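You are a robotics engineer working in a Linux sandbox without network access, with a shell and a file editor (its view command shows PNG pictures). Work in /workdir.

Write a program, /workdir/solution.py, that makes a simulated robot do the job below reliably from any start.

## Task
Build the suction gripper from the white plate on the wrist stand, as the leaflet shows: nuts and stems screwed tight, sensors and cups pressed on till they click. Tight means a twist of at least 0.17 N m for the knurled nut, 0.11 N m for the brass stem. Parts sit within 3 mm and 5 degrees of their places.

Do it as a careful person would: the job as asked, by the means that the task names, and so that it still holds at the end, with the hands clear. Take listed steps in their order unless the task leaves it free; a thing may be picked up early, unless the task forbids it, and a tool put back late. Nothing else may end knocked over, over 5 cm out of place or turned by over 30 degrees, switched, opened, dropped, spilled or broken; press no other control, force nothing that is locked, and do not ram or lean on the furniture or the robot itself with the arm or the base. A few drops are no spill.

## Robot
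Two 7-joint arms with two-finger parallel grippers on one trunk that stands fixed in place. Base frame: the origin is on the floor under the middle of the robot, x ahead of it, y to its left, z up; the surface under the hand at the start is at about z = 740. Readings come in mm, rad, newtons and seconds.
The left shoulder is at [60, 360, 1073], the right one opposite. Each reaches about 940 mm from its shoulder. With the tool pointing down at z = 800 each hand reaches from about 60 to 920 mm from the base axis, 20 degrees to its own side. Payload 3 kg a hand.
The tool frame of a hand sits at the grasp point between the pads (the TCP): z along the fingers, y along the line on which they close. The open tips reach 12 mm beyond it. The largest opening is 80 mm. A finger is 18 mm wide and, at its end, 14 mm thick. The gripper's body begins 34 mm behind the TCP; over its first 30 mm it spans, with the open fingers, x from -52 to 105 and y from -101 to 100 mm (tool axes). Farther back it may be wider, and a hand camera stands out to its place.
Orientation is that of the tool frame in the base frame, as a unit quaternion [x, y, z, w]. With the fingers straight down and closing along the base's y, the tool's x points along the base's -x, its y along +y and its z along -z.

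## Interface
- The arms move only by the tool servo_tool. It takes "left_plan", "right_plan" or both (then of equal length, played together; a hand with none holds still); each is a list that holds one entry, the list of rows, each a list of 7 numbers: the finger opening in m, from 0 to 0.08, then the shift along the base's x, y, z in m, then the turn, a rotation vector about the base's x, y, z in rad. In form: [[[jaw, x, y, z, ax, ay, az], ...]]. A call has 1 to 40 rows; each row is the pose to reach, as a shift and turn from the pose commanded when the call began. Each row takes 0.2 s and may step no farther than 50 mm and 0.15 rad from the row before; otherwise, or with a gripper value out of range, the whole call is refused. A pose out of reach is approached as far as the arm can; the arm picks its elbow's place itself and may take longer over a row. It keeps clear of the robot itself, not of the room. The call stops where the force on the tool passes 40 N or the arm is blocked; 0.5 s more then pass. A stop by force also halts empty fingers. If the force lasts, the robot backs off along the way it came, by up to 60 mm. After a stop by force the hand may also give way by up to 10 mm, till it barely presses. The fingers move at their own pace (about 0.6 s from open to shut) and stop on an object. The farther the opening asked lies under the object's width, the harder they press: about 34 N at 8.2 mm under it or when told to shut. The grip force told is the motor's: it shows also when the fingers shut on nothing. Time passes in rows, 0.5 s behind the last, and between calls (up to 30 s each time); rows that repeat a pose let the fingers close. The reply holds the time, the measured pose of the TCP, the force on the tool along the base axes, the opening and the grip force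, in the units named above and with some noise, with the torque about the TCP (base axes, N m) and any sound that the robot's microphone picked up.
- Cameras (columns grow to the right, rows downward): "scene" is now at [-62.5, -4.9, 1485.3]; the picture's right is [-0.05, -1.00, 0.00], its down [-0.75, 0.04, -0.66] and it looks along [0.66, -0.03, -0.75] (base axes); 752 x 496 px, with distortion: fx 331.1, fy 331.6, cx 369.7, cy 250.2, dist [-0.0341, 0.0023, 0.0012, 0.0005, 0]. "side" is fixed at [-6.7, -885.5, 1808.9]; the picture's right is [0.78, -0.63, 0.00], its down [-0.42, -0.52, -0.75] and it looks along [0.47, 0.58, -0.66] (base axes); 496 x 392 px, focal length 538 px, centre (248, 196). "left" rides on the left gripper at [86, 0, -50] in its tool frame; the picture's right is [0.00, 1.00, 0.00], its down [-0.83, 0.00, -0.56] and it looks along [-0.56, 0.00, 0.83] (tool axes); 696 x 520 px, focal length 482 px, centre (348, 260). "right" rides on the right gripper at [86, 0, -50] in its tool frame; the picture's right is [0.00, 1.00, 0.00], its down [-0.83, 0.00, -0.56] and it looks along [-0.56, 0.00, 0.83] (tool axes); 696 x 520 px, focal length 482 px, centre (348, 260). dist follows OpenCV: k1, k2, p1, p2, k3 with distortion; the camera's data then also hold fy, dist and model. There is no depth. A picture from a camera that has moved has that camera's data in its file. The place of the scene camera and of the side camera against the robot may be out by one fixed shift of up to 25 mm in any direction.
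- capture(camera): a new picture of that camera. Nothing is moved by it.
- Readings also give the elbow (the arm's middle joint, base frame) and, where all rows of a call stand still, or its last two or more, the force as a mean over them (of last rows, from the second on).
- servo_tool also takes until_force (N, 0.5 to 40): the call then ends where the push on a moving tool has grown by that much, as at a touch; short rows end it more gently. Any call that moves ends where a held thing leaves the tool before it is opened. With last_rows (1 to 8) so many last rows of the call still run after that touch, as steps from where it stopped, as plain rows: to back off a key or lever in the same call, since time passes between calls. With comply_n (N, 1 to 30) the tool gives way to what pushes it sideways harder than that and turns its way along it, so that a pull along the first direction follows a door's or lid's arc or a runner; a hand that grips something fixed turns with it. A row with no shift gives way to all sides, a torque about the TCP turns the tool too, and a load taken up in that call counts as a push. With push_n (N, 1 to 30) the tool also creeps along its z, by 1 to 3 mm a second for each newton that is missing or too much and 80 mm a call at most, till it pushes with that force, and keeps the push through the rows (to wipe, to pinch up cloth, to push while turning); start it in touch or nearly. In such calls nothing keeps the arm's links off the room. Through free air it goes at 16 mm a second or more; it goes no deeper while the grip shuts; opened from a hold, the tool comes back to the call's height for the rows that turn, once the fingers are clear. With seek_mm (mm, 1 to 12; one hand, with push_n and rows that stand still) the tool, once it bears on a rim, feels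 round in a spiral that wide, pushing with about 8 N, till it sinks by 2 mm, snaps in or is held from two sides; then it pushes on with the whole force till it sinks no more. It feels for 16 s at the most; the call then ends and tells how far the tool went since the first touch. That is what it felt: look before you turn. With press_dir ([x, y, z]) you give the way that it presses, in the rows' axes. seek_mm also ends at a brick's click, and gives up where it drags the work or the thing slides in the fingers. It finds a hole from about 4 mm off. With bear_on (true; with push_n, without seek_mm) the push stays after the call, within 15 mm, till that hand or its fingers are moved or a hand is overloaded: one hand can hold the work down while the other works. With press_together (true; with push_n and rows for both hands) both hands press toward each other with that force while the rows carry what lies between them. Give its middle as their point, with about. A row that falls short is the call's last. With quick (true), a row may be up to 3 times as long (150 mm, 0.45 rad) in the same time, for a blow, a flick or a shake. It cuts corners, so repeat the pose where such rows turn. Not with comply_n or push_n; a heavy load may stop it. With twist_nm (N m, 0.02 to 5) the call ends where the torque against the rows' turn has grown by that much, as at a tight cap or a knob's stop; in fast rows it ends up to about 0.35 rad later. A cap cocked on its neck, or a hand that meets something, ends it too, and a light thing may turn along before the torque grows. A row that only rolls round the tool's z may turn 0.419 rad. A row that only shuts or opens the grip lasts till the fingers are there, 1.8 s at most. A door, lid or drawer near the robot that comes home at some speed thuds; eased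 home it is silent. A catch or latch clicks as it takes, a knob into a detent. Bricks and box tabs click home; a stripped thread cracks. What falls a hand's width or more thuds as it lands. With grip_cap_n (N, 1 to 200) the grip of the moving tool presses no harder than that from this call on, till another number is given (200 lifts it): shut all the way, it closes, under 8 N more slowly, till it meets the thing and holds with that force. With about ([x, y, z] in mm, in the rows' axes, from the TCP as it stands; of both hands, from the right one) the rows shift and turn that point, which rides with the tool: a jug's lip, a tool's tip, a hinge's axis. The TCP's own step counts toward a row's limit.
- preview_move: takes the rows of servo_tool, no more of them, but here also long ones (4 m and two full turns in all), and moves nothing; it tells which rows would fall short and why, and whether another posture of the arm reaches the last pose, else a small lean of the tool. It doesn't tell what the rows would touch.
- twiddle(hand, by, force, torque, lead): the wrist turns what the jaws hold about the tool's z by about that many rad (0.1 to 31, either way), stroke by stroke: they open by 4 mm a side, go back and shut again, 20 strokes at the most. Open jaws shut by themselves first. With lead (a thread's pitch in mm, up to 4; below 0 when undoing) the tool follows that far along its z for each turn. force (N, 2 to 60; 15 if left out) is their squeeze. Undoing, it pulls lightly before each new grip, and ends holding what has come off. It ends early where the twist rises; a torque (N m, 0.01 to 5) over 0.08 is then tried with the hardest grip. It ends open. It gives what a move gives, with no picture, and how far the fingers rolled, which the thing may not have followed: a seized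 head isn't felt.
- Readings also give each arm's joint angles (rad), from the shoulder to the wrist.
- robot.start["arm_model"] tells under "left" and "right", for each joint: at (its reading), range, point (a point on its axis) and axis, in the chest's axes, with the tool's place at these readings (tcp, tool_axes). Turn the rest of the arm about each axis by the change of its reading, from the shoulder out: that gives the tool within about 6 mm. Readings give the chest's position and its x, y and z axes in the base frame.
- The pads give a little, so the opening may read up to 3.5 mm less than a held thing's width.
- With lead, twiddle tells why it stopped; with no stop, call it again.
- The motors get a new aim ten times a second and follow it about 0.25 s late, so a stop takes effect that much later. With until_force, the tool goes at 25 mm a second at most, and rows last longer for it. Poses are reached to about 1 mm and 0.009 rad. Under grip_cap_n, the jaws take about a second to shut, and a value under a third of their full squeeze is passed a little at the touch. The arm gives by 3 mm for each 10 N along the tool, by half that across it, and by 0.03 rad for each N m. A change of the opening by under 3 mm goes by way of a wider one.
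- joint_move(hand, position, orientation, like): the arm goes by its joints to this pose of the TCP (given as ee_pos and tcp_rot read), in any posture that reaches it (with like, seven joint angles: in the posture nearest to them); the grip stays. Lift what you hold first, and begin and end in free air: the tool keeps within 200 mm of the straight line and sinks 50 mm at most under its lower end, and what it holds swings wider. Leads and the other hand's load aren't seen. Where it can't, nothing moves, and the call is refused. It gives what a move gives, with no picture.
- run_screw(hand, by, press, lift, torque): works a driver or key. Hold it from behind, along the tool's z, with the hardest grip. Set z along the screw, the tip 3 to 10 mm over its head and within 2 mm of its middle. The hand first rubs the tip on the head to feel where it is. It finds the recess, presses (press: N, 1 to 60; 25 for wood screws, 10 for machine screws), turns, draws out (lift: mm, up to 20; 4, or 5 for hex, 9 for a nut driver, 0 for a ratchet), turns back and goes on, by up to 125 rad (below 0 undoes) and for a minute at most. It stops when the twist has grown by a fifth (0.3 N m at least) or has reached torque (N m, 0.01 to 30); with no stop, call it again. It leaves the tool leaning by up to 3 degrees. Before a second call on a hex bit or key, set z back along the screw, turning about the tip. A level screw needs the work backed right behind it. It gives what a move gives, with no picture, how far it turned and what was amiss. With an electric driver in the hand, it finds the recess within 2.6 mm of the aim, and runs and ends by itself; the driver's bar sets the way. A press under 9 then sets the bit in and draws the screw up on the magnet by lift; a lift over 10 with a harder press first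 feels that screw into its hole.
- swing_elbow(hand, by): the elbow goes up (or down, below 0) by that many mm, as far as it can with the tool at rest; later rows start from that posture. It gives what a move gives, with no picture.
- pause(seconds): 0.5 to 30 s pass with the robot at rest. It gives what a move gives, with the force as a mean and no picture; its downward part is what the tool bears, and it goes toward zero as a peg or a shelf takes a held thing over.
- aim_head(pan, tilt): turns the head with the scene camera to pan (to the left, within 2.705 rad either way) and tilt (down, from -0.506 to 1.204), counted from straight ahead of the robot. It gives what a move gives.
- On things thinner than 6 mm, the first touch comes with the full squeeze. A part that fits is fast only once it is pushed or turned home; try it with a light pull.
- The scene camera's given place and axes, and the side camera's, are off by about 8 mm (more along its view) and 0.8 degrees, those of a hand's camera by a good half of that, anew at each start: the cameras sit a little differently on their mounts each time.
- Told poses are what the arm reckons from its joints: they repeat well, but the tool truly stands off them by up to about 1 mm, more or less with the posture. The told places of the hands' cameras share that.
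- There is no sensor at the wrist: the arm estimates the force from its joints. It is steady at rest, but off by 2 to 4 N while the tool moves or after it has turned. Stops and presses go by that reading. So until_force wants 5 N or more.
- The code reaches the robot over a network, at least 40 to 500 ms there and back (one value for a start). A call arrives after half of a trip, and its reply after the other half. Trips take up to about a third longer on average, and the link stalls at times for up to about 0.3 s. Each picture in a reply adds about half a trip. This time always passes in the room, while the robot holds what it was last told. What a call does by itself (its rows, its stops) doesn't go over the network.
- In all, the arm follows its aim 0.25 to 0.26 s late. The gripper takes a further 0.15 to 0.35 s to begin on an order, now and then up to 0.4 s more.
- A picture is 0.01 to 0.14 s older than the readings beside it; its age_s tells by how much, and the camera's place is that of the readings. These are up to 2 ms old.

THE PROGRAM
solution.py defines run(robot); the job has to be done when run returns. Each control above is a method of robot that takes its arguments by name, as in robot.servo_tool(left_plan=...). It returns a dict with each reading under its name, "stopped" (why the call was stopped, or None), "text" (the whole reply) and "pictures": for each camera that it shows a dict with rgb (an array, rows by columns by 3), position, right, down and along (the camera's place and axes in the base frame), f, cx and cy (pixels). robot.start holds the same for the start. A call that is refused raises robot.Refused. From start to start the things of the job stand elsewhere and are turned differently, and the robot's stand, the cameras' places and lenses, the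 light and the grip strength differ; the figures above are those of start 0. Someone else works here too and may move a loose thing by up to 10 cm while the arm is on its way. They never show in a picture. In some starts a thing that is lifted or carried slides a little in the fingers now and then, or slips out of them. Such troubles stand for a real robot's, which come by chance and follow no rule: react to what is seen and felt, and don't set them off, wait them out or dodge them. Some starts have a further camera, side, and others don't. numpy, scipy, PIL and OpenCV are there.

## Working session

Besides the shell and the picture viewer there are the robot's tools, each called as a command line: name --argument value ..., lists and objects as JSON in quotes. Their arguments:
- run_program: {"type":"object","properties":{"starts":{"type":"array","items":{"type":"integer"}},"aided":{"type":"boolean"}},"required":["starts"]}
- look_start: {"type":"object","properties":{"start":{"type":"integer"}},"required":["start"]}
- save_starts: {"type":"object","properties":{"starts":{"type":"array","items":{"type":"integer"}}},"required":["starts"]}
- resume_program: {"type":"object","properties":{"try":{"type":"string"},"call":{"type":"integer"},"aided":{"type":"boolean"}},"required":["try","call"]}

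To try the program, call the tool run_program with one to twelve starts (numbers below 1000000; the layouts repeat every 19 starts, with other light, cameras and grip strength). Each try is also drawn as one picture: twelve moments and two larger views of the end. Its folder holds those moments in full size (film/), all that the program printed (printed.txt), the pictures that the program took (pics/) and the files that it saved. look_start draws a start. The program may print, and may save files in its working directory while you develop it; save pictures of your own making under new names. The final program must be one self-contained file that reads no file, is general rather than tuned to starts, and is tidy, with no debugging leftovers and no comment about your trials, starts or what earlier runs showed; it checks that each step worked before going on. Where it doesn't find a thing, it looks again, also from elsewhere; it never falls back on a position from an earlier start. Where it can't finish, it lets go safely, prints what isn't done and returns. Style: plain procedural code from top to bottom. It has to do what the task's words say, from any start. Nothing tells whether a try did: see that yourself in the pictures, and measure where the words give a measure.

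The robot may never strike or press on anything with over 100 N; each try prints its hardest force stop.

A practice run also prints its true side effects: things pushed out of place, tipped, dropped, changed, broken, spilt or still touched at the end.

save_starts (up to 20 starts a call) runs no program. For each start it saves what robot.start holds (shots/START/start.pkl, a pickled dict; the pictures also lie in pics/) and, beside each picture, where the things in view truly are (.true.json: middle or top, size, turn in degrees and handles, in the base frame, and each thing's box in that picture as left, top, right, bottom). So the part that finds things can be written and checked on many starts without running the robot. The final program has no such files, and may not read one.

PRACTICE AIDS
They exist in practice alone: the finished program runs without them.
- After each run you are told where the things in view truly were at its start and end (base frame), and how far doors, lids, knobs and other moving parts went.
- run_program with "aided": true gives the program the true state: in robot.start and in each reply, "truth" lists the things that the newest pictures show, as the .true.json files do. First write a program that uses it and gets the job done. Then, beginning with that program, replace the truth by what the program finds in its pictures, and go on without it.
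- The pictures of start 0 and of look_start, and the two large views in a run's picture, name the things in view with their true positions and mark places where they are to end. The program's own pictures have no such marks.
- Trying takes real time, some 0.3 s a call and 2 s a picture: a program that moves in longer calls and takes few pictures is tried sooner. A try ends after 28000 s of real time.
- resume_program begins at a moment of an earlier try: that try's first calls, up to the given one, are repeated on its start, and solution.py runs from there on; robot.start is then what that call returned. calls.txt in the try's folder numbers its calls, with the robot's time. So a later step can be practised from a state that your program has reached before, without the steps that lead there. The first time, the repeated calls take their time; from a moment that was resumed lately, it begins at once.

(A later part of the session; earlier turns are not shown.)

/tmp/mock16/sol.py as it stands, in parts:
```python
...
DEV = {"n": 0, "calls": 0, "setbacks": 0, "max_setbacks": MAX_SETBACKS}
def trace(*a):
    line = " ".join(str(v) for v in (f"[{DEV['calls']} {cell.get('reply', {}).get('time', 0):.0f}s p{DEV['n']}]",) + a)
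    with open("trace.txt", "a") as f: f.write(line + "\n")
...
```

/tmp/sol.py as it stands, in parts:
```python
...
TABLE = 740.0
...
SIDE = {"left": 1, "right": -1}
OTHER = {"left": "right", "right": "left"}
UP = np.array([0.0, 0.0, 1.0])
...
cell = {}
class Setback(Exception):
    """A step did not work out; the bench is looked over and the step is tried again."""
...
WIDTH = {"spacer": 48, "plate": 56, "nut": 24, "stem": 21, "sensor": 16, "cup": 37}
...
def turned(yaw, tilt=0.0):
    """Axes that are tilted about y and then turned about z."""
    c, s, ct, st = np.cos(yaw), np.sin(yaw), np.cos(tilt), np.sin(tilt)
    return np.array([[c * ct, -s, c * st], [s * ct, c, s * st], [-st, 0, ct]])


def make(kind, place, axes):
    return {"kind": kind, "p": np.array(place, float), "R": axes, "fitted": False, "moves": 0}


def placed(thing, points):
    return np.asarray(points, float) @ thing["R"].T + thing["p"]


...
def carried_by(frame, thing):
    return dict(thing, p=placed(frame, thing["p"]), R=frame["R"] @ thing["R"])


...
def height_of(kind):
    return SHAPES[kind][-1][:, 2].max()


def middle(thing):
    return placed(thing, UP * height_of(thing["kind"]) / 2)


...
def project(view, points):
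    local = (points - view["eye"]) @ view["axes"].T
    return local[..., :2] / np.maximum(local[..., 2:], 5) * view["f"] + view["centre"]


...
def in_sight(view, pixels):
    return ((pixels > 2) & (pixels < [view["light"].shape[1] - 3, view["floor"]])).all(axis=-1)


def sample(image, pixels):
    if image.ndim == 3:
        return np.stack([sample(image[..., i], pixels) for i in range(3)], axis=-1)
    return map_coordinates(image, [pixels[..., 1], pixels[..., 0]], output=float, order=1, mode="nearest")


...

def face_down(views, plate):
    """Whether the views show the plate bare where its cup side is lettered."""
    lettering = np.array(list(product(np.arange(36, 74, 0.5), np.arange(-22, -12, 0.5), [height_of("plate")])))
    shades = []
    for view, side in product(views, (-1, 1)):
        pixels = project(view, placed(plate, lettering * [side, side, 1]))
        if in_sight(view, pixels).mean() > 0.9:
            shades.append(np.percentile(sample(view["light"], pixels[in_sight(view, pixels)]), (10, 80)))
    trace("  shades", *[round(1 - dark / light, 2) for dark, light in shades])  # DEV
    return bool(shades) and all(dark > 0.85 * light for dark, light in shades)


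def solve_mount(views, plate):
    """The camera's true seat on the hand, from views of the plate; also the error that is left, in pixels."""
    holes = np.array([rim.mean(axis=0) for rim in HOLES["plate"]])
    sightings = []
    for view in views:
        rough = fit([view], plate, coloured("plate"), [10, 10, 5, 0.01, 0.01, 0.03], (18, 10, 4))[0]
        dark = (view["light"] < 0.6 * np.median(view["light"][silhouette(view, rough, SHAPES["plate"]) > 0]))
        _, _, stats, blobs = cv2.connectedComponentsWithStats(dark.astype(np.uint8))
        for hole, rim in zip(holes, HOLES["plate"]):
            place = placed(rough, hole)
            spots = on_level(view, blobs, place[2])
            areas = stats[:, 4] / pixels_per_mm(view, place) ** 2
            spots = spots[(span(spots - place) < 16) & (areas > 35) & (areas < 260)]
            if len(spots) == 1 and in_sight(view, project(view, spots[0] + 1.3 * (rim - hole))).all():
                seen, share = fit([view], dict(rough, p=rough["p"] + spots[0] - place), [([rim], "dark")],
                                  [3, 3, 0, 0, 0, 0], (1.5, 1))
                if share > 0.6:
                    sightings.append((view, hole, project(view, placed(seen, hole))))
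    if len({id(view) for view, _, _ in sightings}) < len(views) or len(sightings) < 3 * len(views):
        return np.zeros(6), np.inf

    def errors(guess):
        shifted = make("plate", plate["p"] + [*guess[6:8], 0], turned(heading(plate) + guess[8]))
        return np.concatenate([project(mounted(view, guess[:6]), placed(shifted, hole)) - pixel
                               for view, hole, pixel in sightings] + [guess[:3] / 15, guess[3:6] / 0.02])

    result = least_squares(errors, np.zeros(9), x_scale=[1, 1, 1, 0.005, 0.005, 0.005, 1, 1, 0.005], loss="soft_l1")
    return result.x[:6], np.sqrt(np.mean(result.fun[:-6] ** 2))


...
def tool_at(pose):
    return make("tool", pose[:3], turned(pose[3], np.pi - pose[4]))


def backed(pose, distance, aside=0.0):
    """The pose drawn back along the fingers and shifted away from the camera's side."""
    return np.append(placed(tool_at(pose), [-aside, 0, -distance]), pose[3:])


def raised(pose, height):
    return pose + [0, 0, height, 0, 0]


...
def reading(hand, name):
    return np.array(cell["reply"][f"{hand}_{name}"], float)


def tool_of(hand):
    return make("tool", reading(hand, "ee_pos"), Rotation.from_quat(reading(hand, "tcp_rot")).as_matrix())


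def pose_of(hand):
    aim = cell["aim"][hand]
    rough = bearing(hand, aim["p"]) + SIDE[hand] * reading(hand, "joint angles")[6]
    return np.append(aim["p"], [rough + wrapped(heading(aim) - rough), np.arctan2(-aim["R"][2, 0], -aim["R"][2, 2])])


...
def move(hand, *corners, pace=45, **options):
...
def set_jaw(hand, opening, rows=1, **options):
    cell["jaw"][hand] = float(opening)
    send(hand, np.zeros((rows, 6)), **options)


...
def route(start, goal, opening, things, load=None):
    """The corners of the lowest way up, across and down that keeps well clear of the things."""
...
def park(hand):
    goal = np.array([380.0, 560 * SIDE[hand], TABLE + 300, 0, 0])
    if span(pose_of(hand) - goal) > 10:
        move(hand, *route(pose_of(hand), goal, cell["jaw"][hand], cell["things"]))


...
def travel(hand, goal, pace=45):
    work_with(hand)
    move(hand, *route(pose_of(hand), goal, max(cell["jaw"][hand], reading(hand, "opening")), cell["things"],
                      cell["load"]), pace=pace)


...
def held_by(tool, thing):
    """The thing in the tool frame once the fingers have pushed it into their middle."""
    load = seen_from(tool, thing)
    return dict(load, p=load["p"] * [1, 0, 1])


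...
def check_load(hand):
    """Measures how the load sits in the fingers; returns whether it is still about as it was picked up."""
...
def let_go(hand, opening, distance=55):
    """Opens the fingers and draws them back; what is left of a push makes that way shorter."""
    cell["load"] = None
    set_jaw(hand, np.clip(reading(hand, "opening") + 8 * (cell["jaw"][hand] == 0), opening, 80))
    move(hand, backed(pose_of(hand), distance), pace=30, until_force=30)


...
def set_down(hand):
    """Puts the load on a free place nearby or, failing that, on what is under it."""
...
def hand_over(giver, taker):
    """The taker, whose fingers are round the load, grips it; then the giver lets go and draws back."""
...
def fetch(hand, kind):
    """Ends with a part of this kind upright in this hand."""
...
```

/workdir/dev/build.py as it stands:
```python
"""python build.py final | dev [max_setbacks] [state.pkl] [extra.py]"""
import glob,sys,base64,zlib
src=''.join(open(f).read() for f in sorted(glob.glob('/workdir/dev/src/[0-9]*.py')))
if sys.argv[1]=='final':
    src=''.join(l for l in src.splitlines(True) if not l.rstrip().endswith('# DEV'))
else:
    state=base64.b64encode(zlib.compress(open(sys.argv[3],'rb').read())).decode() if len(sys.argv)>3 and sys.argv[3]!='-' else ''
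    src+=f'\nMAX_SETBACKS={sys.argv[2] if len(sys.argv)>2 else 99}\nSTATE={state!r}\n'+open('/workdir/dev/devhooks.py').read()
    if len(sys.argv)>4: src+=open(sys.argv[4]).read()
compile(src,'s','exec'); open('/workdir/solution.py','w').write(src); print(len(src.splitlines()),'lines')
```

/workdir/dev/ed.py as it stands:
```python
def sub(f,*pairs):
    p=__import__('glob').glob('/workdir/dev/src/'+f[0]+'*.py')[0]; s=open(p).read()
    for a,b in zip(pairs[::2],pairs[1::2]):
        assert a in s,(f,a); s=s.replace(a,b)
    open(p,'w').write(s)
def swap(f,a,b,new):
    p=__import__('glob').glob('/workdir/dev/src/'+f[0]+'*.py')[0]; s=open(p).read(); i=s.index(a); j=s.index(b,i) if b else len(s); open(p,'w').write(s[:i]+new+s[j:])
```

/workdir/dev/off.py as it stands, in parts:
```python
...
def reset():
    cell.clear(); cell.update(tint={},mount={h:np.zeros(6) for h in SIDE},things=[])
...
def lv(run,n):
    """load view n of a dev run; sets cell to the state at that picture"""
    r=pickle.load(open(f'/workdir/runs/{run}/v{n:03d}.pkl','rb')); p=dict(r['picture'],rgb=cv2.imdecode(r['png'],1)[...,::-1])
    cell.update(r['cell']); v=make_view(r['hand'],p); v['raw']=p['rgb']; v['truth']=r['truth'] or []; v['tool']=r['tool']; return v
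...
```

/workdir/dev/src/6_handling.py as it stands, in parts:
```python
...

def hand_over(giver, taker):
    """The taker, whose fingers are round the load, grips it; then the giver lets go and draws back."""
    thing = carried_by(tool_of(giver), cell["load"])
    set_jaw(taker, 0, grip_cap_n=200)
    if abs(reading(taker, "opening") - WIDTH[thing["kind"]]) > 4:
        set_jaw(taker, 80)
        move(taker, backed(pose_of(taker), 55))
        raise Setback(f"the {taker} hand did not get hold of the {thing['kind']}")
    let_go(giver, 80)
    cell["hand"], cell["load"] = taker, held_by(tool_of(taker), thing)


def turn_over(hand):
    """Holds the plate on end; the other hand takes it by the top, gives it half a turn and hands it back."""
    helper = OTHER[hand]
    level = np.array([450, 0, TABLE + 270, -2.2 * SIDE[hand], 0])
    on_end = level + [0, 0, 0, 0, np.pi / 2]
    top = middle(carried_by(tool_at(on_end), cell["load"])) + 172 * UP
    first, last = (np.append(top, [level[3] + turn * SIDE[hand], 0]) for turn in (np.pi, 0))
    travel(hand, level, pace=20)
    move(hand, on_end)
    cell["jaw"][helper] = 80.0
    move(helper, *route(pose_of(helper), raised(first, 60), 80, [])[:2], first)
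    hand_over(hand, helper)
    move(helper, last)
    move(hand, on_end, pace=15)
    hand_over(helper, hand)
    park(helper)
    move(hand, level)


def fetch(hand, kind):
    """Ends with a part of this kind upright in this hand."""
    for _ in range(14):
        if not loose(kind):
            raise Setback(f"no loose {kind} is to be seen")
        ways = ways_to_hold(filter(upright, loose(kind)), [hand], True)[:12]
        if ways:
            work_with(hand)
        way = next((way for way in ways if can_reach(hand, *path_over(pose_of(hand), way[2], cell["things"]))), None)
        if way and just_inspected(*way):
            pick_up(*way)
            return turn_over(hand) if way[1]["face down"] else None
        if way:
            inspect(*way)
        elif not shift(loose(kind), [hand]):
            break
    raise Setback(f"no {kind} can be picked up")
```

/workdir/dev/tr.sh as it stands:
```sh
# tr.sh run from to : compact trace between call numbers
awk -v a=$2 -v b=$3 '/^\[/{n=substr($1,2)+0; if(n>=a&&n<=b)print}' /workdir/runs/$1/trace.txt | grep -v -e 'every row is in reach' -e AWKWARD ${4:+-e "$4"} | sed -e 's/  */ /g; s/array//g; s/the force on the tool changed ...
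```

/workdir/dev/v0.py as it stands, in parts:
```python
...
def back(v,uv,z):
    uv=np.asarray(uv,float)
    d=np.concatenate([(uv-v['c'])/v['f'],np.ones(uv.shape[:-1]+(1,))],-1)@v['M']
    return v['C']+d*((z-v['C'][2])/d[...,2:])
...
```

```bash
cd /workdir/dev; W=260 bash tr.sh 040_start103 44 80
```

```text
[45 111s p20] L 8 [484.7 -171.5 870.7] off [0.49 0.36 0.3] 0.002 F [-3.6 3. 0.7] Tz 0.33 open 79.9 0.0 q [0.7 0.7 0.3 -0.2 -0.8] 
[47 114s p21] L 5 [495.5 -132.9 811.1] off [-0.05 0.42 -0.1] 0.002 F [-3. 3.8 -1.4] Tz 0.37 open 79.9 0.0 q [0.7 0.7 0.2 -0.2 -0.9] 
[48 114s p22] lies ('plate(494.6,-131.9,752.0 y74.9 t0 s0.89)', np.float64(1.12)) ('plate(494.7,-131.9,752.0 y74.9 t0 s0.89)', np.float64(0.97))
[48 114s p22] shades 0.29 0.51
[48 114s p22] INSPECT left plate(495.5,-132.5,752.0 y75.1 t0 s0.89) -> plate(494.6,-131.9,752.0 y74.9 t0 s0.89) last view 0.99 [-0.07 -0.07 -0.]
[50 117s p22] L 2 [494.6 -131.5 796.9] off [0.04 -0.43 0.05] 0.002 F [-2.2 1.9 -2.] Tz 0.4 open 79.9 0.1 q [0.7 0.7 0.2 -0.2 -0.9] 
[51 120s p22] L 2 {'until_force': 12} [494.3 -132.1 761.1] off [0.34 0.17 -0.15] 0.002 F [-0.8 -1.5 3.1] Tz -0.2 open 79.9 0.1 q [0.7 0.8 0.2 -0.2 -0.8] 
[52 122s p22] L 1 {'grip_cap_n': 200} [494.3 -132. 760.9] off [0.24 0.02 0.1] 0.001 F [-0.6 0.7 2.9] Tz -0.12 open 55.8 31.9 q [0.7 0.8 0.2 -0.2 -0.8] 
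[52 122s p22] GRASP left plate(494.6,-131.9,752.0 y74.9 t0 s0.89) [494.64 -131.93 760.95 -1.83 0.] load [0.27 0. 9.15] opening 55.8
[53 124s p22] L 4 [494.6 -132. 816.1] off [0.04 0.07 -0.15] 0.002 F [1.1 1.7 -3.4] Tz -0.22 open 55.8 31.8 q [0.6 0.7 0.2 -0.2 -0.9] 
[53 124s p22] TURN left
[54 128s p22] L 19 [450.3 0.4 1010.] off [-0.3 -0.4 0.] 0.006 F [-0.7 0.2 -1.3] Tz -0.16 open 55.8 32.4 q [0.4 0. 0.3 -0. -1.5] 
[55 132s p22] L 13 [450.8 0.2 1010.4] off [-0.8 -0.2 -0.4] 0.004 F [0.3 -0.9 -4.5] Tz -0.3 open 55.8 32.5 q [0.2 0.4 0.2 1.3 -2.5] 
[56 138s p22] R 23 [447.6 -3.9 1181.5] off [-0.63 -0.26 0.24] 0.005 F [-3.5 -0.2 3.3] Tz 0.21 open 79.9 0.1 q [-0.2 -0.2 0.9 0.2 -0.3] 
[57 140s p22] R 1 {'grip_cap_n': 200} [447.4 -4.3 1181.9] off [-0.24 0.22 -0.23] 0.003 F [-4.7 -0.9 2.6] Tz 0.09 open 56.1 32.0 q [-0.2 -0.2 0.9 0.2 -0.3] 
[58 142s p22] L 1 [450.7 0.3 1010.3] off [-0.46 -0.24 -0.18] 0.005 F [-0.3 -1.3 -0.3] Tz -0.09 open 79.9 0.0 q [0.2 0.4 0.2 1.3 -2.5] 
[59 145s p22] L 3 {'until_force': 30} [482.4 44.8 1009.6] off [0.42 -0.26 0.54] 0.003 F [0.7 -1.2 -4.4] Tz -0.31 open 79.9 0.1 q [0.1 0.4 0.1 1.2 -2.5] 
[60 151s p22] R 22 [447. -5.1 1181.8] off [-0.01 0.94 -0.06] 0.0 F [2.3 -0.9 -3.] Tz 0.19 open 55.8 31.8 q [-1. -0.9 1.2 0.8 2.1] 
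[61 153s p22] R 3 [448.1 -4.9 1182.1] off [-1.13 0.74 -0.36] 0.004 F [2.4 -0.4 -7.8] Tz 0.26 open 55.8 32.1 q [-1.4 -1.6 0.8 1.4 2.1] 
[62 155s p22] L 5 [449.6 0.1 1010.1] off [0.4 -0.1 -0.1] 0.006 F [-1. -0.2 1.6] Tz -0.06 open 79.9 0.1 q [0.2 0.4 0.2 1.3 -2.5] 
[63 157s p22] L 1 {'grip_cap_n': 200} [449.6 0.3 1010.2] off [0.28 -0.27 -0.17] 0.003 F [-0.2 -0.7 -0.7] Tz -0.1 open 55.8 31.9 q [0.2 0.4 0.2 1.3 -2.5] 
[64 160s p22] R 1 [447. -3.1 1180.] off [0.31 -1.28 1.85] 0.003 F [2.8 0.2 -4.4] Tz 0.21 open 79.9 0.1 q [-1.4 -1.6 0.8 1.4 2.1] 
[65 164s p22] R 3 {'until_force': 30} [447.2 -3.8 1236.5] off [-0.17 0.74 -1.5] 0.001 F [-2.5 -2.2 0.2] Tz -0.07 open 79.9 0.3 q [-1.6 -1.6 0.6 1.5 2.1] 
[66 170s p22] R 24 [379.8 -560.5 1041.4] off [0.2 0.5 -1.4] 0.003 F [-5.1 -0.1 2.7] Tz -0.03 open 79.9 0.1 q [-1.4 -0.7 0.8 0.5 -1.] 
[67 174s p22] L 13 [450. -0. 1009.1] off [0. 0. 0.9] 0.004 F [-1. 1.9 2.9] Tz -0.14 open 55.8 32.4 q [0.5 0. 0.3 -0. -1.4] 
[68 174s p23] LOAD plate [-2.24 0. 1.6] -> [-2.23 0.64 2.98] share 0.2
[68 174s p23] LOADOK False
[69 187s p23] L 7 {'until_force': 7} [451.4 -1.1 763.4] off [-1.4 1.1 -9.2] 0.019 F [0.4 -0.9 -0.9] Tz 0.19 open 55.8 32.5 q [0.6 0.5 0.2 -0.3 -1.3] ['stopped in row 7 (left hand): touch']
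[70 189s p23] L 1 [450.6 -0.5 763.] off [0.8 -0.6 0.4] 0.003 F [1.2 0.9 3.2] Tz 0.08 open 77.9 0.2 q [0.6 0.5 0.2 -0.3 -1.3] 
[71 193s p23] L 3 {'until_force': 30} [450.6 -0.7 817.1] off [0.41 -0.42 1.18] 0.008 F [0.4 -1.5 0.3] Tz -0.16 open 77.9 0.1 q [0.5 0.4 0.2 -0.2 -1.3] 
[71 193s p23] SETBACK no loose plate is to be seen @ run>fit_part>fetch
```

View /workdir/runs/040_start103/film.png

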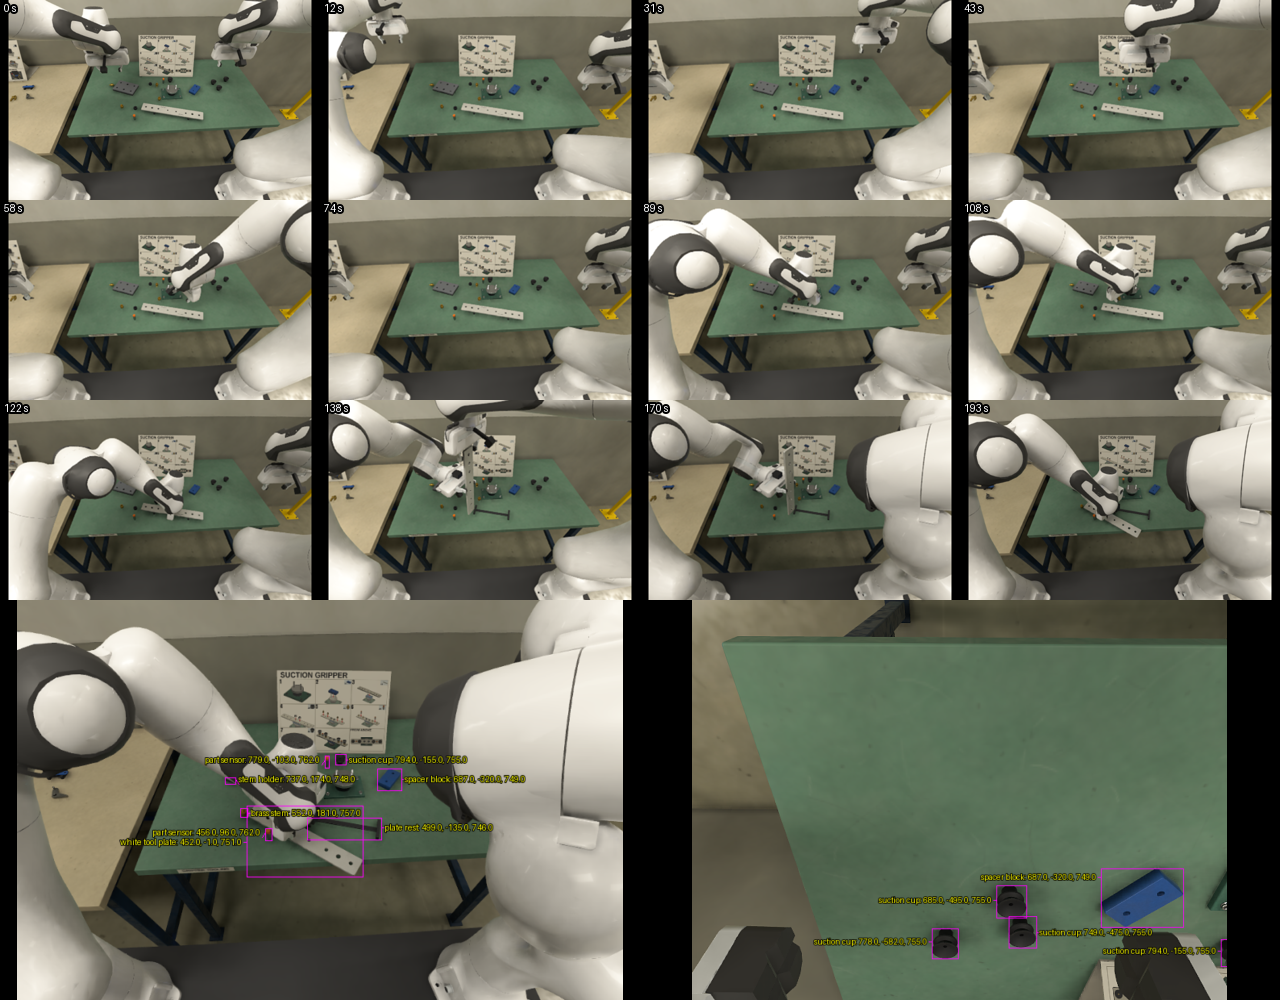

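```bash
cd /workdir/dev; cat > e51.py <<'E'
from ed import *
swap('6','def hand_over(','def fetch(','''def hand_over(giver, taker):
    """The taker, whose fingers are round the load, grips it; then the giver lets go and draws back."""
    thing = carried_by(tool_of(giver), cell["load"])
    set_jaw(taker, 0, grip_cap_n=200)
    if abs(reading(taker, "opening") - WIDTH[thing["kind"]]) > 4:
        set_jaw(taker, 80)
        move(taker, backed(pose_of(taker), 55))
        raise Setback(f"the {taker} hand did not get hold of the {thing['kind']}")
    let_go(giver, 80)
    cell["hand"], cell["load"] = taker, held_by(tool_of(taker), thing)


def turn_over(hand):
    """Holds the plate on end; the other hand takes it by the top, gives it half a turn and hands it back."""
    helper, load = OTHER[hand], cell["load"]
    level = np.array([450, 0, TABLE + 270, -2.4 * SIDE[hand], 0])
    on_end, half_turn = level + [0, 0, 0, 0, np.pi / 2], [0, 0, 0, np.pi * SIDE[hand], 0]
    top = np.append(middle(carried_by(tool_at(on_end), load)) + 172 * UP, level[3:]) + half_turn
    travel(hand, level, pace=20)
    move(hand, on_end)
    cell["jaw"][helper] = 80.0
    move(helper, *route(pose_of(helper), raised(top, 60), 80, []), top)
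    hand_over(hand, helper)
    move(helper, top + half_turn)
    move(hand, on_end, pace=15)
    hand_over(helper, hand)
    cell["load"] = load
    park(helper)
    move(hand, level)


''')
E
python e51.py; cat > x_turn.py <<'E'
def fit_part(kind, offset):
    fetch("left", "plate"); turn_over("left"); trace("LOADOK", check_load("left")); set_down("left")
    fetch("right", "plate"); trace("LOADOK", check_load("right")); set_down("right")
    fetch("left", "plate"); set_down("left")
    raise RuntimeError("dev stop")
E
python build.py dev 0 - x_turn.py
```

```text
1843 lines
```

run_program --starts '[103,108]' --aided true

```text
start 103: the program ran to its end; ended at 319 s after 128 calls; force stops 0; side effects: none; picture: runs/041_start103/film.png
truly, at the start (base frame, mm): spacer block middle [687.0, -320.0, 749.0], turned -40.0 degrees; white tool plate middle [495.0, -132.0, 756.0], turned -105.0 degrees; knurled nut middle [541.0, 96.0, 747.0], turned -65.0 degrees; knurled nut middle [768.0, -5.0, 747.0], turned 32.0 degrees; brass stem middle [772.0, 281.0, 749.0], turned -3.0 degrees; brass stem middle [745.0, -52.0, 757.0], turned -158.0 degrees; brass stem middle [552.0, 181.0, 757.0], turned 88.0 degrees; brass stem middle [605.0, -61.0, 757.0], turned -44.0 degrees; part sensor middle [779.0, -103.0, 762.0], turned 40.0 degrees; part sensor middle [456.0, 96.0, 762.0], turned -23.0 degrees; suction cup middle [778.0, -582.0, 755.0], turned -103.0 degrees; suction cup middle [685.0, -495.0, 755.0], turned 10.0 degrees; suction cup middle [749.0, -475.0, 755.0], turned 95.0 degrees; suction cup middle [794.0, -155.0, 755.0], turned 160.0 degrees; stem holder middle [737.0, 174.0, 748.0], turned -113.0 degrees; plate rest middle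 [495.0, -132.0, 746.0], turned -105.0 degrees
truly, at the end (base frame, mm): spacer block middle [687.0, -320.0, 749.0], turned -40.0 degrees; white tool plate middle [495.0, -132.0, 756.0], turned -105.0 degrees; knurled nut middle [541.0, 96.0, 747.0], turned -65.0 degrees; knurled nut middle [768.0, -5.0, 747.0], turned 32.0 degrees; brass stem middle [772.0, 281.0, 749.0], turned -3.0 degrees; brass stem middle [745.0, -52.0, 757.0], turned -158.0 degrees; brass stem middle [552.0, 181.0, 757.0], turned 88.0 degrees; brass stem middle [605.0, -61.0, 757.0], turned -44.0 degrees; part sensor middle [779.0, -103.0, 762.0], turned 40.0 degrees; part sensor middle [456.0, 96.0, 762.0], turned -23.0 degrees; suction cup middle [778.0, -582.0, 755.0], turned -103.0 degrees; suction cup middle [685.0, -495.0, 755.0], turned 10.0 degrees; suction cup middle [749.0, -475.0, 755.0], turned 95.0 degrees; suction cup middle [794.0, -155.0, 755.0], turned 160.0 degrees; plate rest middle [495.0, -132.0, 746.0], turned -105.0 degrees; stem holder middle [737.0, 174.0, 748.0], turned -113.0 degrees
time 318.4 calls 128 pictures 31 setbacks 0

start 108: the program ran to its end; ended at 263 s after 128 calls; force stops 0; side effects: none; picture: runs/041_start108/film.png
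truly, at the start (base frame, mm): spacer block middle [738.0, -209.0, 749.0], turned -8.0 degrees; white tool plate middle [543.0, -87.0, 756.0], turned -85.0 degrees; knurled nut middle [565.0, 196.0, 747.0], turned -5.0 degrees; knurled nut middle [805.0, 75.0, 747.0], turned 144.0 degrees; brass stem middle [561.0, 252.0, 757.0], turned 104.0 degrees; brass stem middle [766.0, 386.0, 757.0], turned 121.0 degrees; brass stem middle [862.0, 199.0, 757.0], turned -172.0 degrees; brass stem middle [602.0, 150.0, 757.0], turned -2.0 degrees; part sensor middle [742.0, 113.0, 762.0], turned 65.0 degrees; part sensor middle [807.0, 165.0, 762.0], turned 141.0 degrees; suction cup middle [828.0, -107.0, 755.0], turned -42.0 degrees; suction cup middle [512.0, -386.0, 755.0], turned -50.0 degrees; suction cup middle [631.0, -314.0, 755.0], turned 30.0 degrees; suction cup middle [821.0, -351.0, 755.0], turned -143.0 degrees; plate rest middle [543.0, -87.0, 746.0], turned -85.0 degrees; stem holder middle [690.0, 255.0, 748.0], turned -90.0 degrees
truly, at the end (base frame, mm): spacer block middle [738.0, -209.0, 749.0], turned -8.0 degrees; white tool plate middle [544.0, -86.0, 756.0], turned -85.0 degrees; knurled nut middle [565.0, 196.0, 747.0], turned -5.0 degrees; knurled nut middle [805.0, 75.0, 747.0], turned 144.0 degrees; brass stem middle [561.0, 252.0, 757.0], turned 104.0 degrees; brass stem middle [766.0, 386.0, 757.0], turned 121.0 degrees; brass stem middle [862.0, 199.0, 757.0], turned -172.0 degrees; brass stem middle [602.0, 150.0, 757.0], turned -2.0 degrees; part sensor middle [742.0, 113.0, 762.0], turned 65.0 degrees; part sensor middle [807.0, 165.0, 762.0], turned 141.0 degrees; suction cup middle [828.0, -107.0, 755.0], turned -42.0 degrees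; suction cup middle [512.0, -386.0, 755.0], turned -50.0 degrees; suction cup middle [631.0, -314.0, 755.0], turned 30.0 degrees; suction cup middle [821.0, -351.0, 755.0], turned -143.0 degrees; plate rest middle [543.0, -86.0, 746.0], turned -85.0 degrees; stem holder middle [690.0, 255.0, 748.0], turned -90.0 degrees
time 262.7 calls 128 pictures 31 setbacks 0
```

```bash
cd /workdir/dev; W=200 bash tr.sh 041_start103 53 128 | grep -v "lies\|^$" | cut -c1-200 | awk 'NR<=70'; grep "shades\|LOAD" /workdir/runs/041_start108/trace.txt | cut -c1-200
```

```text
[53 121s p22] L 4 [495. -131.8 815.4] off [-0.5 0.19 0.68] 0.002 F [0.5 -4.6 -3.4] Tz -0.22 open 55.8 31.9 q [0.6 0.7 0.2 -0.2 -0.9] 
[54 126s p22] L 19 [450.8 0.2 1009.9] off [-0.8 -0.2 0.1] 0.008 F [-0.9 -1.1 -5.6] Tz -0.17 open 55.8 31.3 q [0.4 0. 0.3 0. -1.7] 
[55 129s p22] L 13 [450.3 0. 1010.3] off [-0.3 0. -0.3] 0.002 F [0.2 -2.1 -6.6] Tz -0.22 open 55.8 32.3 q [0.1 0.5 0.2 1.1 -2.4] 
[56 135s p22] R 23 [446.6 -3.7 1181.7] off [-0.52 0.11 -0.09] 0.002 F [-2.7 0.3 2.2] Tz 0.28 open 79.9 0.0 q [-0.3 -0.2 1. 0.2 -0.1] 
[57 137s p22] R 1 {'grip_cap_n': 200} [446.2 -3.9 1181.8] off [0.03 0.28 -0.17] 0.001 F [-1.8 0.6 2.2] Tz 0.12 open 55.8 31.9 q [-0.3 -0.2 1. 0.2 -0.1] 
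[58 139s p22] L 1 [450.3 -0.2 1010.9] off [-0.21 0.2 -0.81] 0.003 F [0.4 -4. -1.7] Tz -0.23 open 79.9 0.0 q [0.1 0.5 0.3 1.1 -2.4] 
[59 142s p22] L 3 {'until_force': 30} [490. 37.6 1010.] off [0.66 -0.45 0.34] 0.002 F [-0.8 -1.6 1.1] Tz 0.08 open 79.9 0.0 q [0.1 0.6 0.2 1.1 -2.4] 
[60 148s p22] R 22 [446.2 -3.7 1181.6] off [-0.11 0.1 0.01] 0.004 F [-4.3 0.9 2.5] Tz 0.2 open 56.1 32.5 q [0.1 -0.1 0.6 0.1 -2.9] 
[61 150s p22] R 3 [446.3 -3.6 1181.3] off [-0.22 0.01 0.31] 0.002 F [-4.7 1.3 2.6] Tz 0.2 open 56.1 32.1 q [0.1 -0.1 0.6 0.1 -3.2] 
[62 152s p22] L 5 [449.9 -0.2 1009.4] off [0.1 0.2 0.6] 0.002 F [0.1 0.1 1.1] Tz 0.01 open 79.9 0.1 q [0.1 0.5 0.3 1.1 -2.4] 
[63 154s p22] L 1 {'grip_cap_n': 200} [449.8 0.2 1009.2] off [0.17 -0.26 0.62] 0.004 F [0.5 -0.6 0.3] Tz -0.25 open 55.8 32.4 q [0.1 0.5 0.3 1.1 -2.4] 
[64 156s p22] R 1 [446.5 -3.7 1181.9] off [-0.36 0.11 -0.39] 0.004 F [-5.5 -0.1 5.6] Tz 0.08 open 79.9 0.1 q [0.1 -0.1 0.6 0.1 -3.2] 
[65 160s p22] R 3 {'until_force': 30} [446.2 -3.6 1236.3] off [0.05 -0.02 0.33] 0.006 F [1. 0.2 -2.9] Tz 0.15 open 79.9 0.3 q [0.1 -0.1 0.6 0.1 -3.2] 
[66 165s p22] R 22 [395.6 -426.3 1236.2] off [0.39 0.6 0.33] 0.006 F [3.3 -0.8 -4.2] Tz 0.19 open 79.9 0.1 q [-0.8 -0.7 0.4 0.3 -1.4] 
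[67 169s p22] R 14 [379.4 -560.5 1040.1] off [0.6 0.5 -0.1] 0.002 F [4.8 0.4 -5.5] Tz 0.18 open 79.9 0.0 q [-1.1 -0.6 0.5 0.3 -0.8] 
[68 174s p22] L 13 [449.8 0.1 1009.5] off [0.2 -0.1 0.5] 0.004 F [-0.3 0.6 1.3] Tz 0.06 open 55.8 32.1 q [0.4 0. 0.3 -0. -1.6] 
[69 174s p23] LOAD plate [0.38 0. 9.32] -> [0.35 0.52 9.57] share 0.6
[69 174s p23] LOADOK True
[71 178s p23] L 12 [493.7 -131.9 791.7] off [0.59 -0.39 0.47] 0.003 F [-1.3 1.7 3.6] Tz -0.22 open 55.8 32.5 q [0.7 0.7 0.2 -0.2 -0.9] 
[72 178s p24] LOAD plate [0.35 0.52 9.57] -> [0.33 0.17 8.75] share 0.65
[73 181s p24] L 2 [493.9 -132.4 774.1] off [0.39 0.11 0.07] 0.004 F [3. 1.6 3.8] Tz -0.15 open 55.8 32.5 q [0.7 0.8 0.2 -0.2 -0.8] 
[74 183s p24] L 6 {'until_force': 7} [494.7 -132.5 762.] off [-0.41 0.21 -0.83] 0.004 F [-2.2 -0.9 -1.1] Tz 0.08 open 55.8 32.0 q [0.7 0.8 0.2 -0.2 -0.8] 
[74 183s p24] PUT left plate(494.9,-132.2,752.0 y74.9 t0 s0.91) [494.41 -132.35 761.42 -1.83 0.]
[75 185s p24] L 1 [494.6 -132.5 761.6] off [-0.19 0.15 -0.18] 0.002 F [-1.8 0.6 -0.4] Tz 0.06 open 77.9 0.1 q [0.7 0.8 0.2 -0.2 -0.8] 
[76 189s p24] L 3 {'until_force': 30} [494.4 -132.4 816.3] off [0.07 0. 0.17] 0.002 F [-0.2 0. -0.1] Tz -0.23 open 77.9 0.0 q [0.7 0.7 0.2 -0.2 -0.9] 
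[77 195s p24] L 23 [379.9 560. 1040.3] off [0.1 0. -0.3] 0.004 F [4.3 -3.4 -1.8] Tz -0.04 open 77.9 0.1 q [-0.2 -0.5 -0.3 -0.2 -0.4] 
[79 200s p24] R 17 [504.9 -92.8 871.3] off [0.46 -0.79 -0.3] 0.006 F [2.6 -0.4 -4.4] Tz 0.01 open 79.9 0.0 q [-0.4 0.4 0.9 -0.6 -0.4] 
[81 203s p25] R 5 [494.8 -132.4 810.9] off [0.14 0.19 0.1] 0.004 F [1. -0.2 -2.6] Tz 0.11 open 79.9 0.0 q [-0.4 0.5 0.8 -0.7 -0.3] 
[82 203s p26] shades 0.1
[82 203s p26] INSPECT right plate(494.9,-132.2,752.0 y74.9 t0 s0.91) -> plate(494.8,-133.3,751.7 y74.7 t0 s0.91) last view 0.95 [0.09 0.12 -0.]
[84 206s p26] R 2 [494.7 -133.4 797.] off [0.1 0.13 -0.26] 0.004 F [2. -0.4 -4.3] Tz 0.06 open 79.9 0.1 q [-0.3 0.5 0.7 -0.8 -0.3] 
[85 209s p26] R 2 {'until_force': 12} [495.2 -133.4 760.6] off [-0.4 0.13 0.14] 0.004 F [1.1 1.5 1.5] Tz -0.02 open 79.9 0.1 q [-0.3 0.6 0.6 -0.9 -0.2] 
[86 211s p26] R 1 {'grip_cap_n': 200} [495.2 -133.5 760.5] off [-0.28 0.19 0.2] 0.005 F [-0.1 -0.4 1.3] Tz -0.06 open 55.8 32.0 q [-0.2 0.6 0.6 -0.9 -0.2] 
[86 211s p26] GRASP right plate(494.8,-133.3,751.7 y74.7 t0 s0.91) [494.8 -133.27 760.74 1.3 0.] load [0. 0. 8.86] opening 55.8
[87 212s p26] R 4 [494.4 -133.4 815.6] off [0.4 0.13 0.14] 0.006 F [-0.2 0.7 -4.7] Tz -0.11 open 55.8 32.2 q [-0.4 0.5 0.8 -0.7 -0.3] 
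[88 218s p26] R 21 [450.1 0.4 1010.2] off [-0.1 -0.4 -0.2] 0.007 F [-1.9 0.2 -2.8] Tz -0.11 open 55.8 31.8 q [-0.6 0.1 1.3 -0.1 -1.6] 
[89 221s p26] R 13 [450.1 0. 1009.9] off [-0.1 0. 0.1] 0.006 F [-1.6 -2.5 -4.4] Tz -0.29 open 55.8 32.1 q [-0.7 1. 1.2 0.5 -2.1] 
[90 227s p26] L 23 [446.4 3. 1182.] off [0.01 0.28 0.01] 0.003 F [1.5 -2.6 -2.4] Tz 0.0 open 77.9 0.0 q [0.3 -0.1 0.5 0.1 -0.] 
[91 229s p26] L 1 {'grip_cap_n': 200} [446.6 3.3 1182.] off [-0.19 -0.11 0.01] 0.002 F [1.2 -1.9 -1.2] Tz 0.11 open 55.8 31.9 q [0.3 -0.1 0.5 0.1 -0.] 
[92 231s p26] R 1 [450.2 0.1 1010.1] off [-0.17 -0.1 -0.13] 0.004 F [-2.7 -2.7 -0.3] Tz -0.44 open 79.9 0.1 q [-0.7 1. 1.2 0.5 -2.1] 
[93 234s p26] R 3 {'until_force': 30} [490.6 -37.4 1009.9] off [0.02 0.26 0.27] 0.003 F [1. 0.6 -0.2] Tz 0.2 open 79.9 0.1 q [-0.7 1.1 1.2 0.5 -2.1] 
[94 240s p26] L 22 [446.7 3.2 1180.2] off [-0.28 0.07 1.81] 0.004 F [-0.4 -0.6 -0.8] Tz -0.03 open 55.8 32.2 q [0.4 -0.1 0.3 0. -2.9] 
[95 242s p26] L 3 [446.6 2.9 1183.3] off [-0.19 0.38 -1.29] 0.002 F [-2.5 -1. -1.8] Tz -0.2 open 55.8 32.2 q [0.4 -0.1 0.3 0. -3.2] 
[96 244s p26] R 5 [449.8 -0.2 1010.3] off [0.2 0.2 -0.3] 0.005 F [0.9 0.2 -2.2] Tz 0.26 open 79.9 0.0 q [-0.7 1.1 1.2 0.5 -2.1] 
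[97 246s p26] R 1 {'grip_cap_n': 200} [450. -0.3 1010.2] off [-0.06 0.24 -0.11] 0.003 F [1.1 0.4 -2.4] Tz 0.33 open 55.8 31.9 q [-0.7 1.1 1.2 0.5 -2.1] 
[98 250s p26] L 1 [446.9 3.1 1182.2] off [-0.43 0.06 0.2] 0.002 F [-0.6 -1.4 -3.2] Tz -0.09 open 79.9 0.1 q [0.4 -0.1 0.3 0. -3.2] 
[99 253s p26] L 3 {'until_force': 30} [446.3 3.6 1238.8] off [0.28 -0.44 -1.46] 0.002 F [-1.8 2.1 0.9] Tz -0.18 open 79.9 0.0 q [0.4 -0.1 0.3 0. -3.2] 
[100 259s p26] L 22 [395.6 425.7 1239.1] off [0.45 -0.08 -1.32] 0.005 F [1.4 -1.7 1.5] Tz -0.01 open 79.9 0.0 q [-0.3 -0.7 0.1 0.1 -1.2] 
[101 262s p26] L 14 [379.9 560.2 1040.7] off [0.1 -0.2 -0.7] 0.004 F [4.7 -5.1 1.5] Tz 0.11 open 79.9 0.0 q [-0.6 -0.5 0.1 0. -0.6] 
[102 267s p26] R 13 [449.6 0.3 1009.7] off [0.4 -0.3 0.3] 0.006 F [2. 3.3 3.6] Tz 0.05 open 55.8 32.4 q [-0.6 0.1 1.3 -0.1 -1.6] 
[103 267s p27] LOAD plate [0. 0. 8.86] -> [0.01 -0.44 5.66] share 0.79
[103 267s p27] LOADOK True
[105 272s p27] R 16 [494.7 -132.3 787.9] off [-0.24 0.33 0.31] 0.003 F [3.8 2.6 0.8] Tz 0.0 open 55.8 32.1 q [-0.3 0.6 0.7 -0.8 -0.3] 
[106 272s p28] LOAD plate [0.01 -0.44 5.66] -> [0.01 -0.09 5.72] share 0.77
[107 275s p28] R 2 [494.8 -132.2 770.2] off [-0.34 0.23 0.01] 0.003 F [2. 3.4 -0.3] Tz 0.1 open 55.8 32.0 q [-0.3 0.6 0.6 -0.9 -0.2] 
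[108 277s p28] R 6 {'until_force': 7} [494.6 -131.4 759.4] off [-0.14 -0.57 -2.19] 0.009 F [-0.1 0.7 4.6] Tz -0.02 open 55.8 31.7 q [-0.2 0.6 0.6 -0.9 -0.2] 
[108 277s p28] PUT right plate(494.7,-131.4,752.0 y74.8 t0 s0.91) [494.6 -131.4 759.4 1.31 0.01]
[109 279s p28] R 1 [494.5 -131.6 757.7] off [0.1 0.2 1.7] 0.003 F [0.1 0. 1.] Tz 0.06 open 77.9 0.1 q [-0.2 0.6 0.6 -0.9 -0.2] 
[110 283s p28] R 3 {'until_force': 30} [493.8 -131.9 811.9] off [0.67 0.06 1.99] 0.007 F [0.8 -1.5 0.1] Tz -0.13 open 77.9 0.1 q [-0.4 0.5 0.8 -0.8 -0.3] 
[111 288s p28] R 18 [380.2 -560.5 1040.4] off [-0.2 0.5 -0.4] 0.003 F [5.1 -0.3 -2.3] Tz -0.19 open 77.9 0.0 q [-1.1 -0.6 0.6 0.3 -0.8] 
[113 294s p28] L 23 [483.8 -170.1 871.4] off [0.42 0.11 -0.4] 0.003 F [0. -1.2 2.2] Tz 0.1 open 79.9 0.1 q [0.4 0.7 0.6 -0.5 -0.6] 
[115 297s p29] L 5 [494.9 -131.5 811.1] off [-0.22 0.12 -0.1] 0.004 F [-0.9 0.9 1.] Tz 0.0 open 79.9 0.1 q [0.3 0.8 0.6 -0.6 -0.6] 
[116 297s p30] shades 0.3 0.51
[116 297s p30] INSPECT left plate(494.7,-131.4,752.0 y74.8 t0 s0.91) -> plate(495.0,-128.8,751.7 y74.9 t0 s0.91) last view 0.99 [0. 0.08 -0.]
[118 300s p30] L 2 [495. -129.1 797.1] off [-0.05 0.31 -0.39] 0.003 F [-0.9 -0.7 1.7] Tz 0.1 open 79.9 0.1 q [0.3 0.8 0.6 -0.6 -0.6] 
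[119 302s p30] L 2 {'until_force': 12} [495. -128.1 761.1] off [-0.05 -0.69 -0.39] 0.006 F [-1.4 1.7 1.1] Tz -0.04 open 79.9 0.1 q [0.4 0.9 0.5 -0.6 -0.6] 
[120 304s p30] L 1 {'grip_cap_n': 200} [495. -128.1 761.3] off [-0.03 -0.48 -0.48] 0.004 F [0.2 2.3 -0.8] Tz -0.02 open 55.8 32.5 q [0.4 0.9 0.5 -0.6 -0.6] 
[120 304s p30] GRASP left plate(495.0,-128.8,751.7 y74.9 t0 s0.91) [494.95 -128.79 760.71 -1.83 0.] load [-0.7 0. 9.39] opening 55.8
[121 306s p30] L 4 [494.9 -128.8 815.8] off [0.05 0.01 -0.09] 0.002 F [0.4 0.6 -8.3] Tz -0.1 open 55.8 32.5 q [0.3 0.8 0.6 -0.6 -0.6] 
[123 309s p30] L 4 [495.1 -131.7 792.6] off [-0.06 0.29 -0.4] 0.003 F [-0.6 1.6 -5.] Tz -0.03 open 55.8 32.1 q [0.3 0.8 0.6 -0.6 -0.6] 
[48 91s p22]   shades 0.38 0.53
[69 145s p23] LOAD plate [ 0.44 -0.    9.33] -> [ 0.44  0.57 10.12] share 0.67
[69 145s p23] LOADOK True
[72 148s p24] LOAD plate [ 0.44  0.57 10.12] -> [ 0.42 -0.11 10.7 ] share 0.77
[82 168s p26]   shades 0.02 0.02
[103 223s p27] LOAD plate [-0.44 -0.    8.45] -> [-0.38  0.45 14.56] share 0.62
[103 223s p27] LOADOK True
[106 226s p28] LOAD plate [-0.38  0.45 14.56] -> [-0.37  0.59 14.31] share 0.8
[116 246s p30]   shades 0.37 0.52
[124 255s p31] LOAD plate [-0.05  0.    8.83] -> [-0.06  0.13  9.19] share 0.97
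```

```bash
cd /workdir/dev; cat > t46.py <<'E'
import pickle,numpy as np
data=pickle.load(open('/tmp/marks.pkl','rb'))
X,Y=np.meshgrid(np.arange(-130,130,.5),np.arange(-28,28,.5))
up=[];bare=[]
for run,n,w,tilt,row in data:
    for r in row:
        for s in (1,-1):
            for m in (1,-1):
                box=(abs(X-55*s)<17)&(abs(Y+17*s*m)<2.5)
                ring=(abs(X-55*s)<17)&(abs(abs(Y+17*s*m)-6.5)<1)
                v=r[box]; 
                if np.isnan(v).mean()>0.0 or np.isnan(r[ring]).mean()>0: continue
                q=1-np.nanmean(v)/np.nanmean(r[ring])
                (up if m==1 and tilt!=[180] else bare).append(q)
print(np.round(np.sort(up)[[0,1,2,3,-1]],3),len(up)); print(np.round(np.sort(bare)[[0,-4,-3,-2,-1]],3),len(bare))
E
python t46.py
```

```text
[0.164 0.166 0.17  0.172 0.261] 122
[-0.026  0.008  0.009  0.009  0.009] 157
```

```bash
cd /workdir/dev; cat > e52.py <<'E'
from ed import *
swap('3','def face_down(','def solve_mount(','''def face_down(views, plate):
    """Whether the views show the plate bare where the lettering of its cup side would darken a strip."""
    lines = np.array([[[x, y, height_of("plate")] for x in range(38, 73)] for y in (-23.5, -19, -17, -15, -10.5)])
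    shades = []
    for view, side in product(views, (-1, 1)):
        pixels = project(view, placed(plate, lines * [side, side, 1]))
        seen = in_sight(view, pixels).all(axis=0)
        if seen.mean() > 0.5:
            light = sample(view["light"], pixels[:, seen])
            shades.append(light[1:-1].mean() / light[[0, -1]].mean())
    trace("  shades", *np.round(shades, 2))  # DEV
    return min(shades, default=0) > 0.93


''')
sub('6','''    move(hand, on_end, pace=15)
''','''    move(hand, backed(on_end, -3), pace=15)
''','''    park(helper)
    move(hand, level)
''','''    park(helper)
    move(hand, level)
    check_load(hand)
''')
E
python e52.py; cat > t48.py <<'E'
from off import *
import off,re
res=[]
off.trace=lambda *a: res.append(a[1:])
for d in sorted(glob.glob('/workdir/runs/039*/trace.txt')+glob.glob('/workdir/runs/024*/trace.txt')+glob.glob('/workdir/runs/035*/trace.txt')+glob.glob('/workdir/runs/041*/trace.txt')):
    run=d.split('/')[-2]
    for m in re.finditer(r'p(\d+)\] (INSPECT \w+ plate\([^)]*\) -> )plate\(([-\d.]+),([-\d.]+),([-\d.]+) y([-\d.]+) t(\d+) s([\d.]+)',open(d).read()):
        n=int(m.group(1)); x,y,z,yaw,t,s=map(float,m.groups()[2:])
        if t>6: continue
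        reset(); views=[lv(run,k) for k in (n-1,n)]; plate=make('plate',[x,y,z],turned(np.radians(yaw)))
        tilt=[t['tilt'] for v in views for t in v['truth'] if t['name']=='white tool plate'][:1]
        r=face_down(views,plate); print(run,n,tilt,r,*res[-1],'' if r==(tilt==[180]) else 'WRONG')
E
python t48.py | awk '{printf "%s | ", $0} NR%2==0{print ""}'
```

```text
024_start100 37 [] False 0.78 0.72  | 024_start100 49 [] False 0.77 0.67  | 
024_start101 51 [] False 0.81 0.73  | 024_start101 63 [] False 0.81 0.75  | 
024_start102 61 [] False 0.81 0.71  | 024_start103 66 [] False 0.79 0.7  | 
024_start104 52 [] False 0.76 0.71  | 024_start105 40 [] False 0.79 0.74  | 
024_start105 52 [] False 0.79 0.71  | 024_start106 43 [] False 0.81 0.71  | 
024_start107 89 [] False 0.79 0.7  | 024_start108 43 [] False 0.79 0.7  | 
024_start109 46 [] False 0.79 0.71  | 035_start113 68 [] False 0.76 0.72  | 
035_start115 40 [] False 0.78 0.71  | 035_start116 28 [] False 0.8 0.71  | 
035_start116 43 [] False 0.82 0.71  | 035_start117 34 [] False 0.81 0.74  | 
035_start117 46 [] False 0.8 0.7  | 035_start119 37 [] False 0.77 0.69  | 
035_start119 49 [] False 0.83 0.71  | 035_start120 54 [] False 0.75 0.75  | 
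035_start120 66 [] False 0.76 0.73  | 035_start121 58 [] False 0.76 0.81  | 
039_start100 37 [0] False 0.78 0.73  | 039_start100 49 [0] False 0.77 0.67  | 
039_start100 88 [0] False 0.77 0.69  | 039_start100 118 [0] False 0.76 0.67  | 
039_start102 58 [0] False 0.8 0.7  | 039_start102 88 [0] False 0.8 0.7  | 
039_start102 130 [180] True 1.0 1.0  | 039_start102 160 [0] False 0.8 0.7  | 
039_start103 70 [0] False 0.79 0.72  | 039_start103 100 [0] False 0.79 0.72  | 
039_start105 40 [0] False 0.79 0.72  | 039_start105 59 [0] False 0.78 0.76  | 
039_start105 68 [0] False 0.79 0.75  | 039_start105 73 [0] False 0.78 0.73  | 
039_start105 107 [0] False 0.79 0.71  | 039_start105 112 [0] False 0.79 0.71  | 
039_start106 43 [0] False 0.79 0.7  | 039_start108 43 [0] False 0.8 0.7  | 
039_start108 79 [180] True 1.0 0.99  | 039_start108 109 [180] True 1.0 1.0  | 
039_start108 139 [180] True 1.0 1.0  | 039_start110 155 [0] False 0.81 0.7  | 
039_start110 188 [180] True 1.0 1.0  | 039_start110 195 [180] True 1.01 0.99  | 
039_start110 223 [180] True 1.01 0.99  | 039_start110 252 [0] False 0.79 0.71  | 
039_start128 46 [0] False 0.79 0.72  | 039_start128 76 [180] True 1.0 1.0  | 
041_start103 22 [0] False 0.81 0.71  | 041_start103 26 [180] True 1.0 0.99  | 
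041_start103 30 [0] False 0.8 0.7  | 041_start108 22 [0] False 0.77 0.69  | 
041_start108 26 [180] True 1.0 1.0  | 041_start108 30 [0] False 0.75 0.68  | 
```

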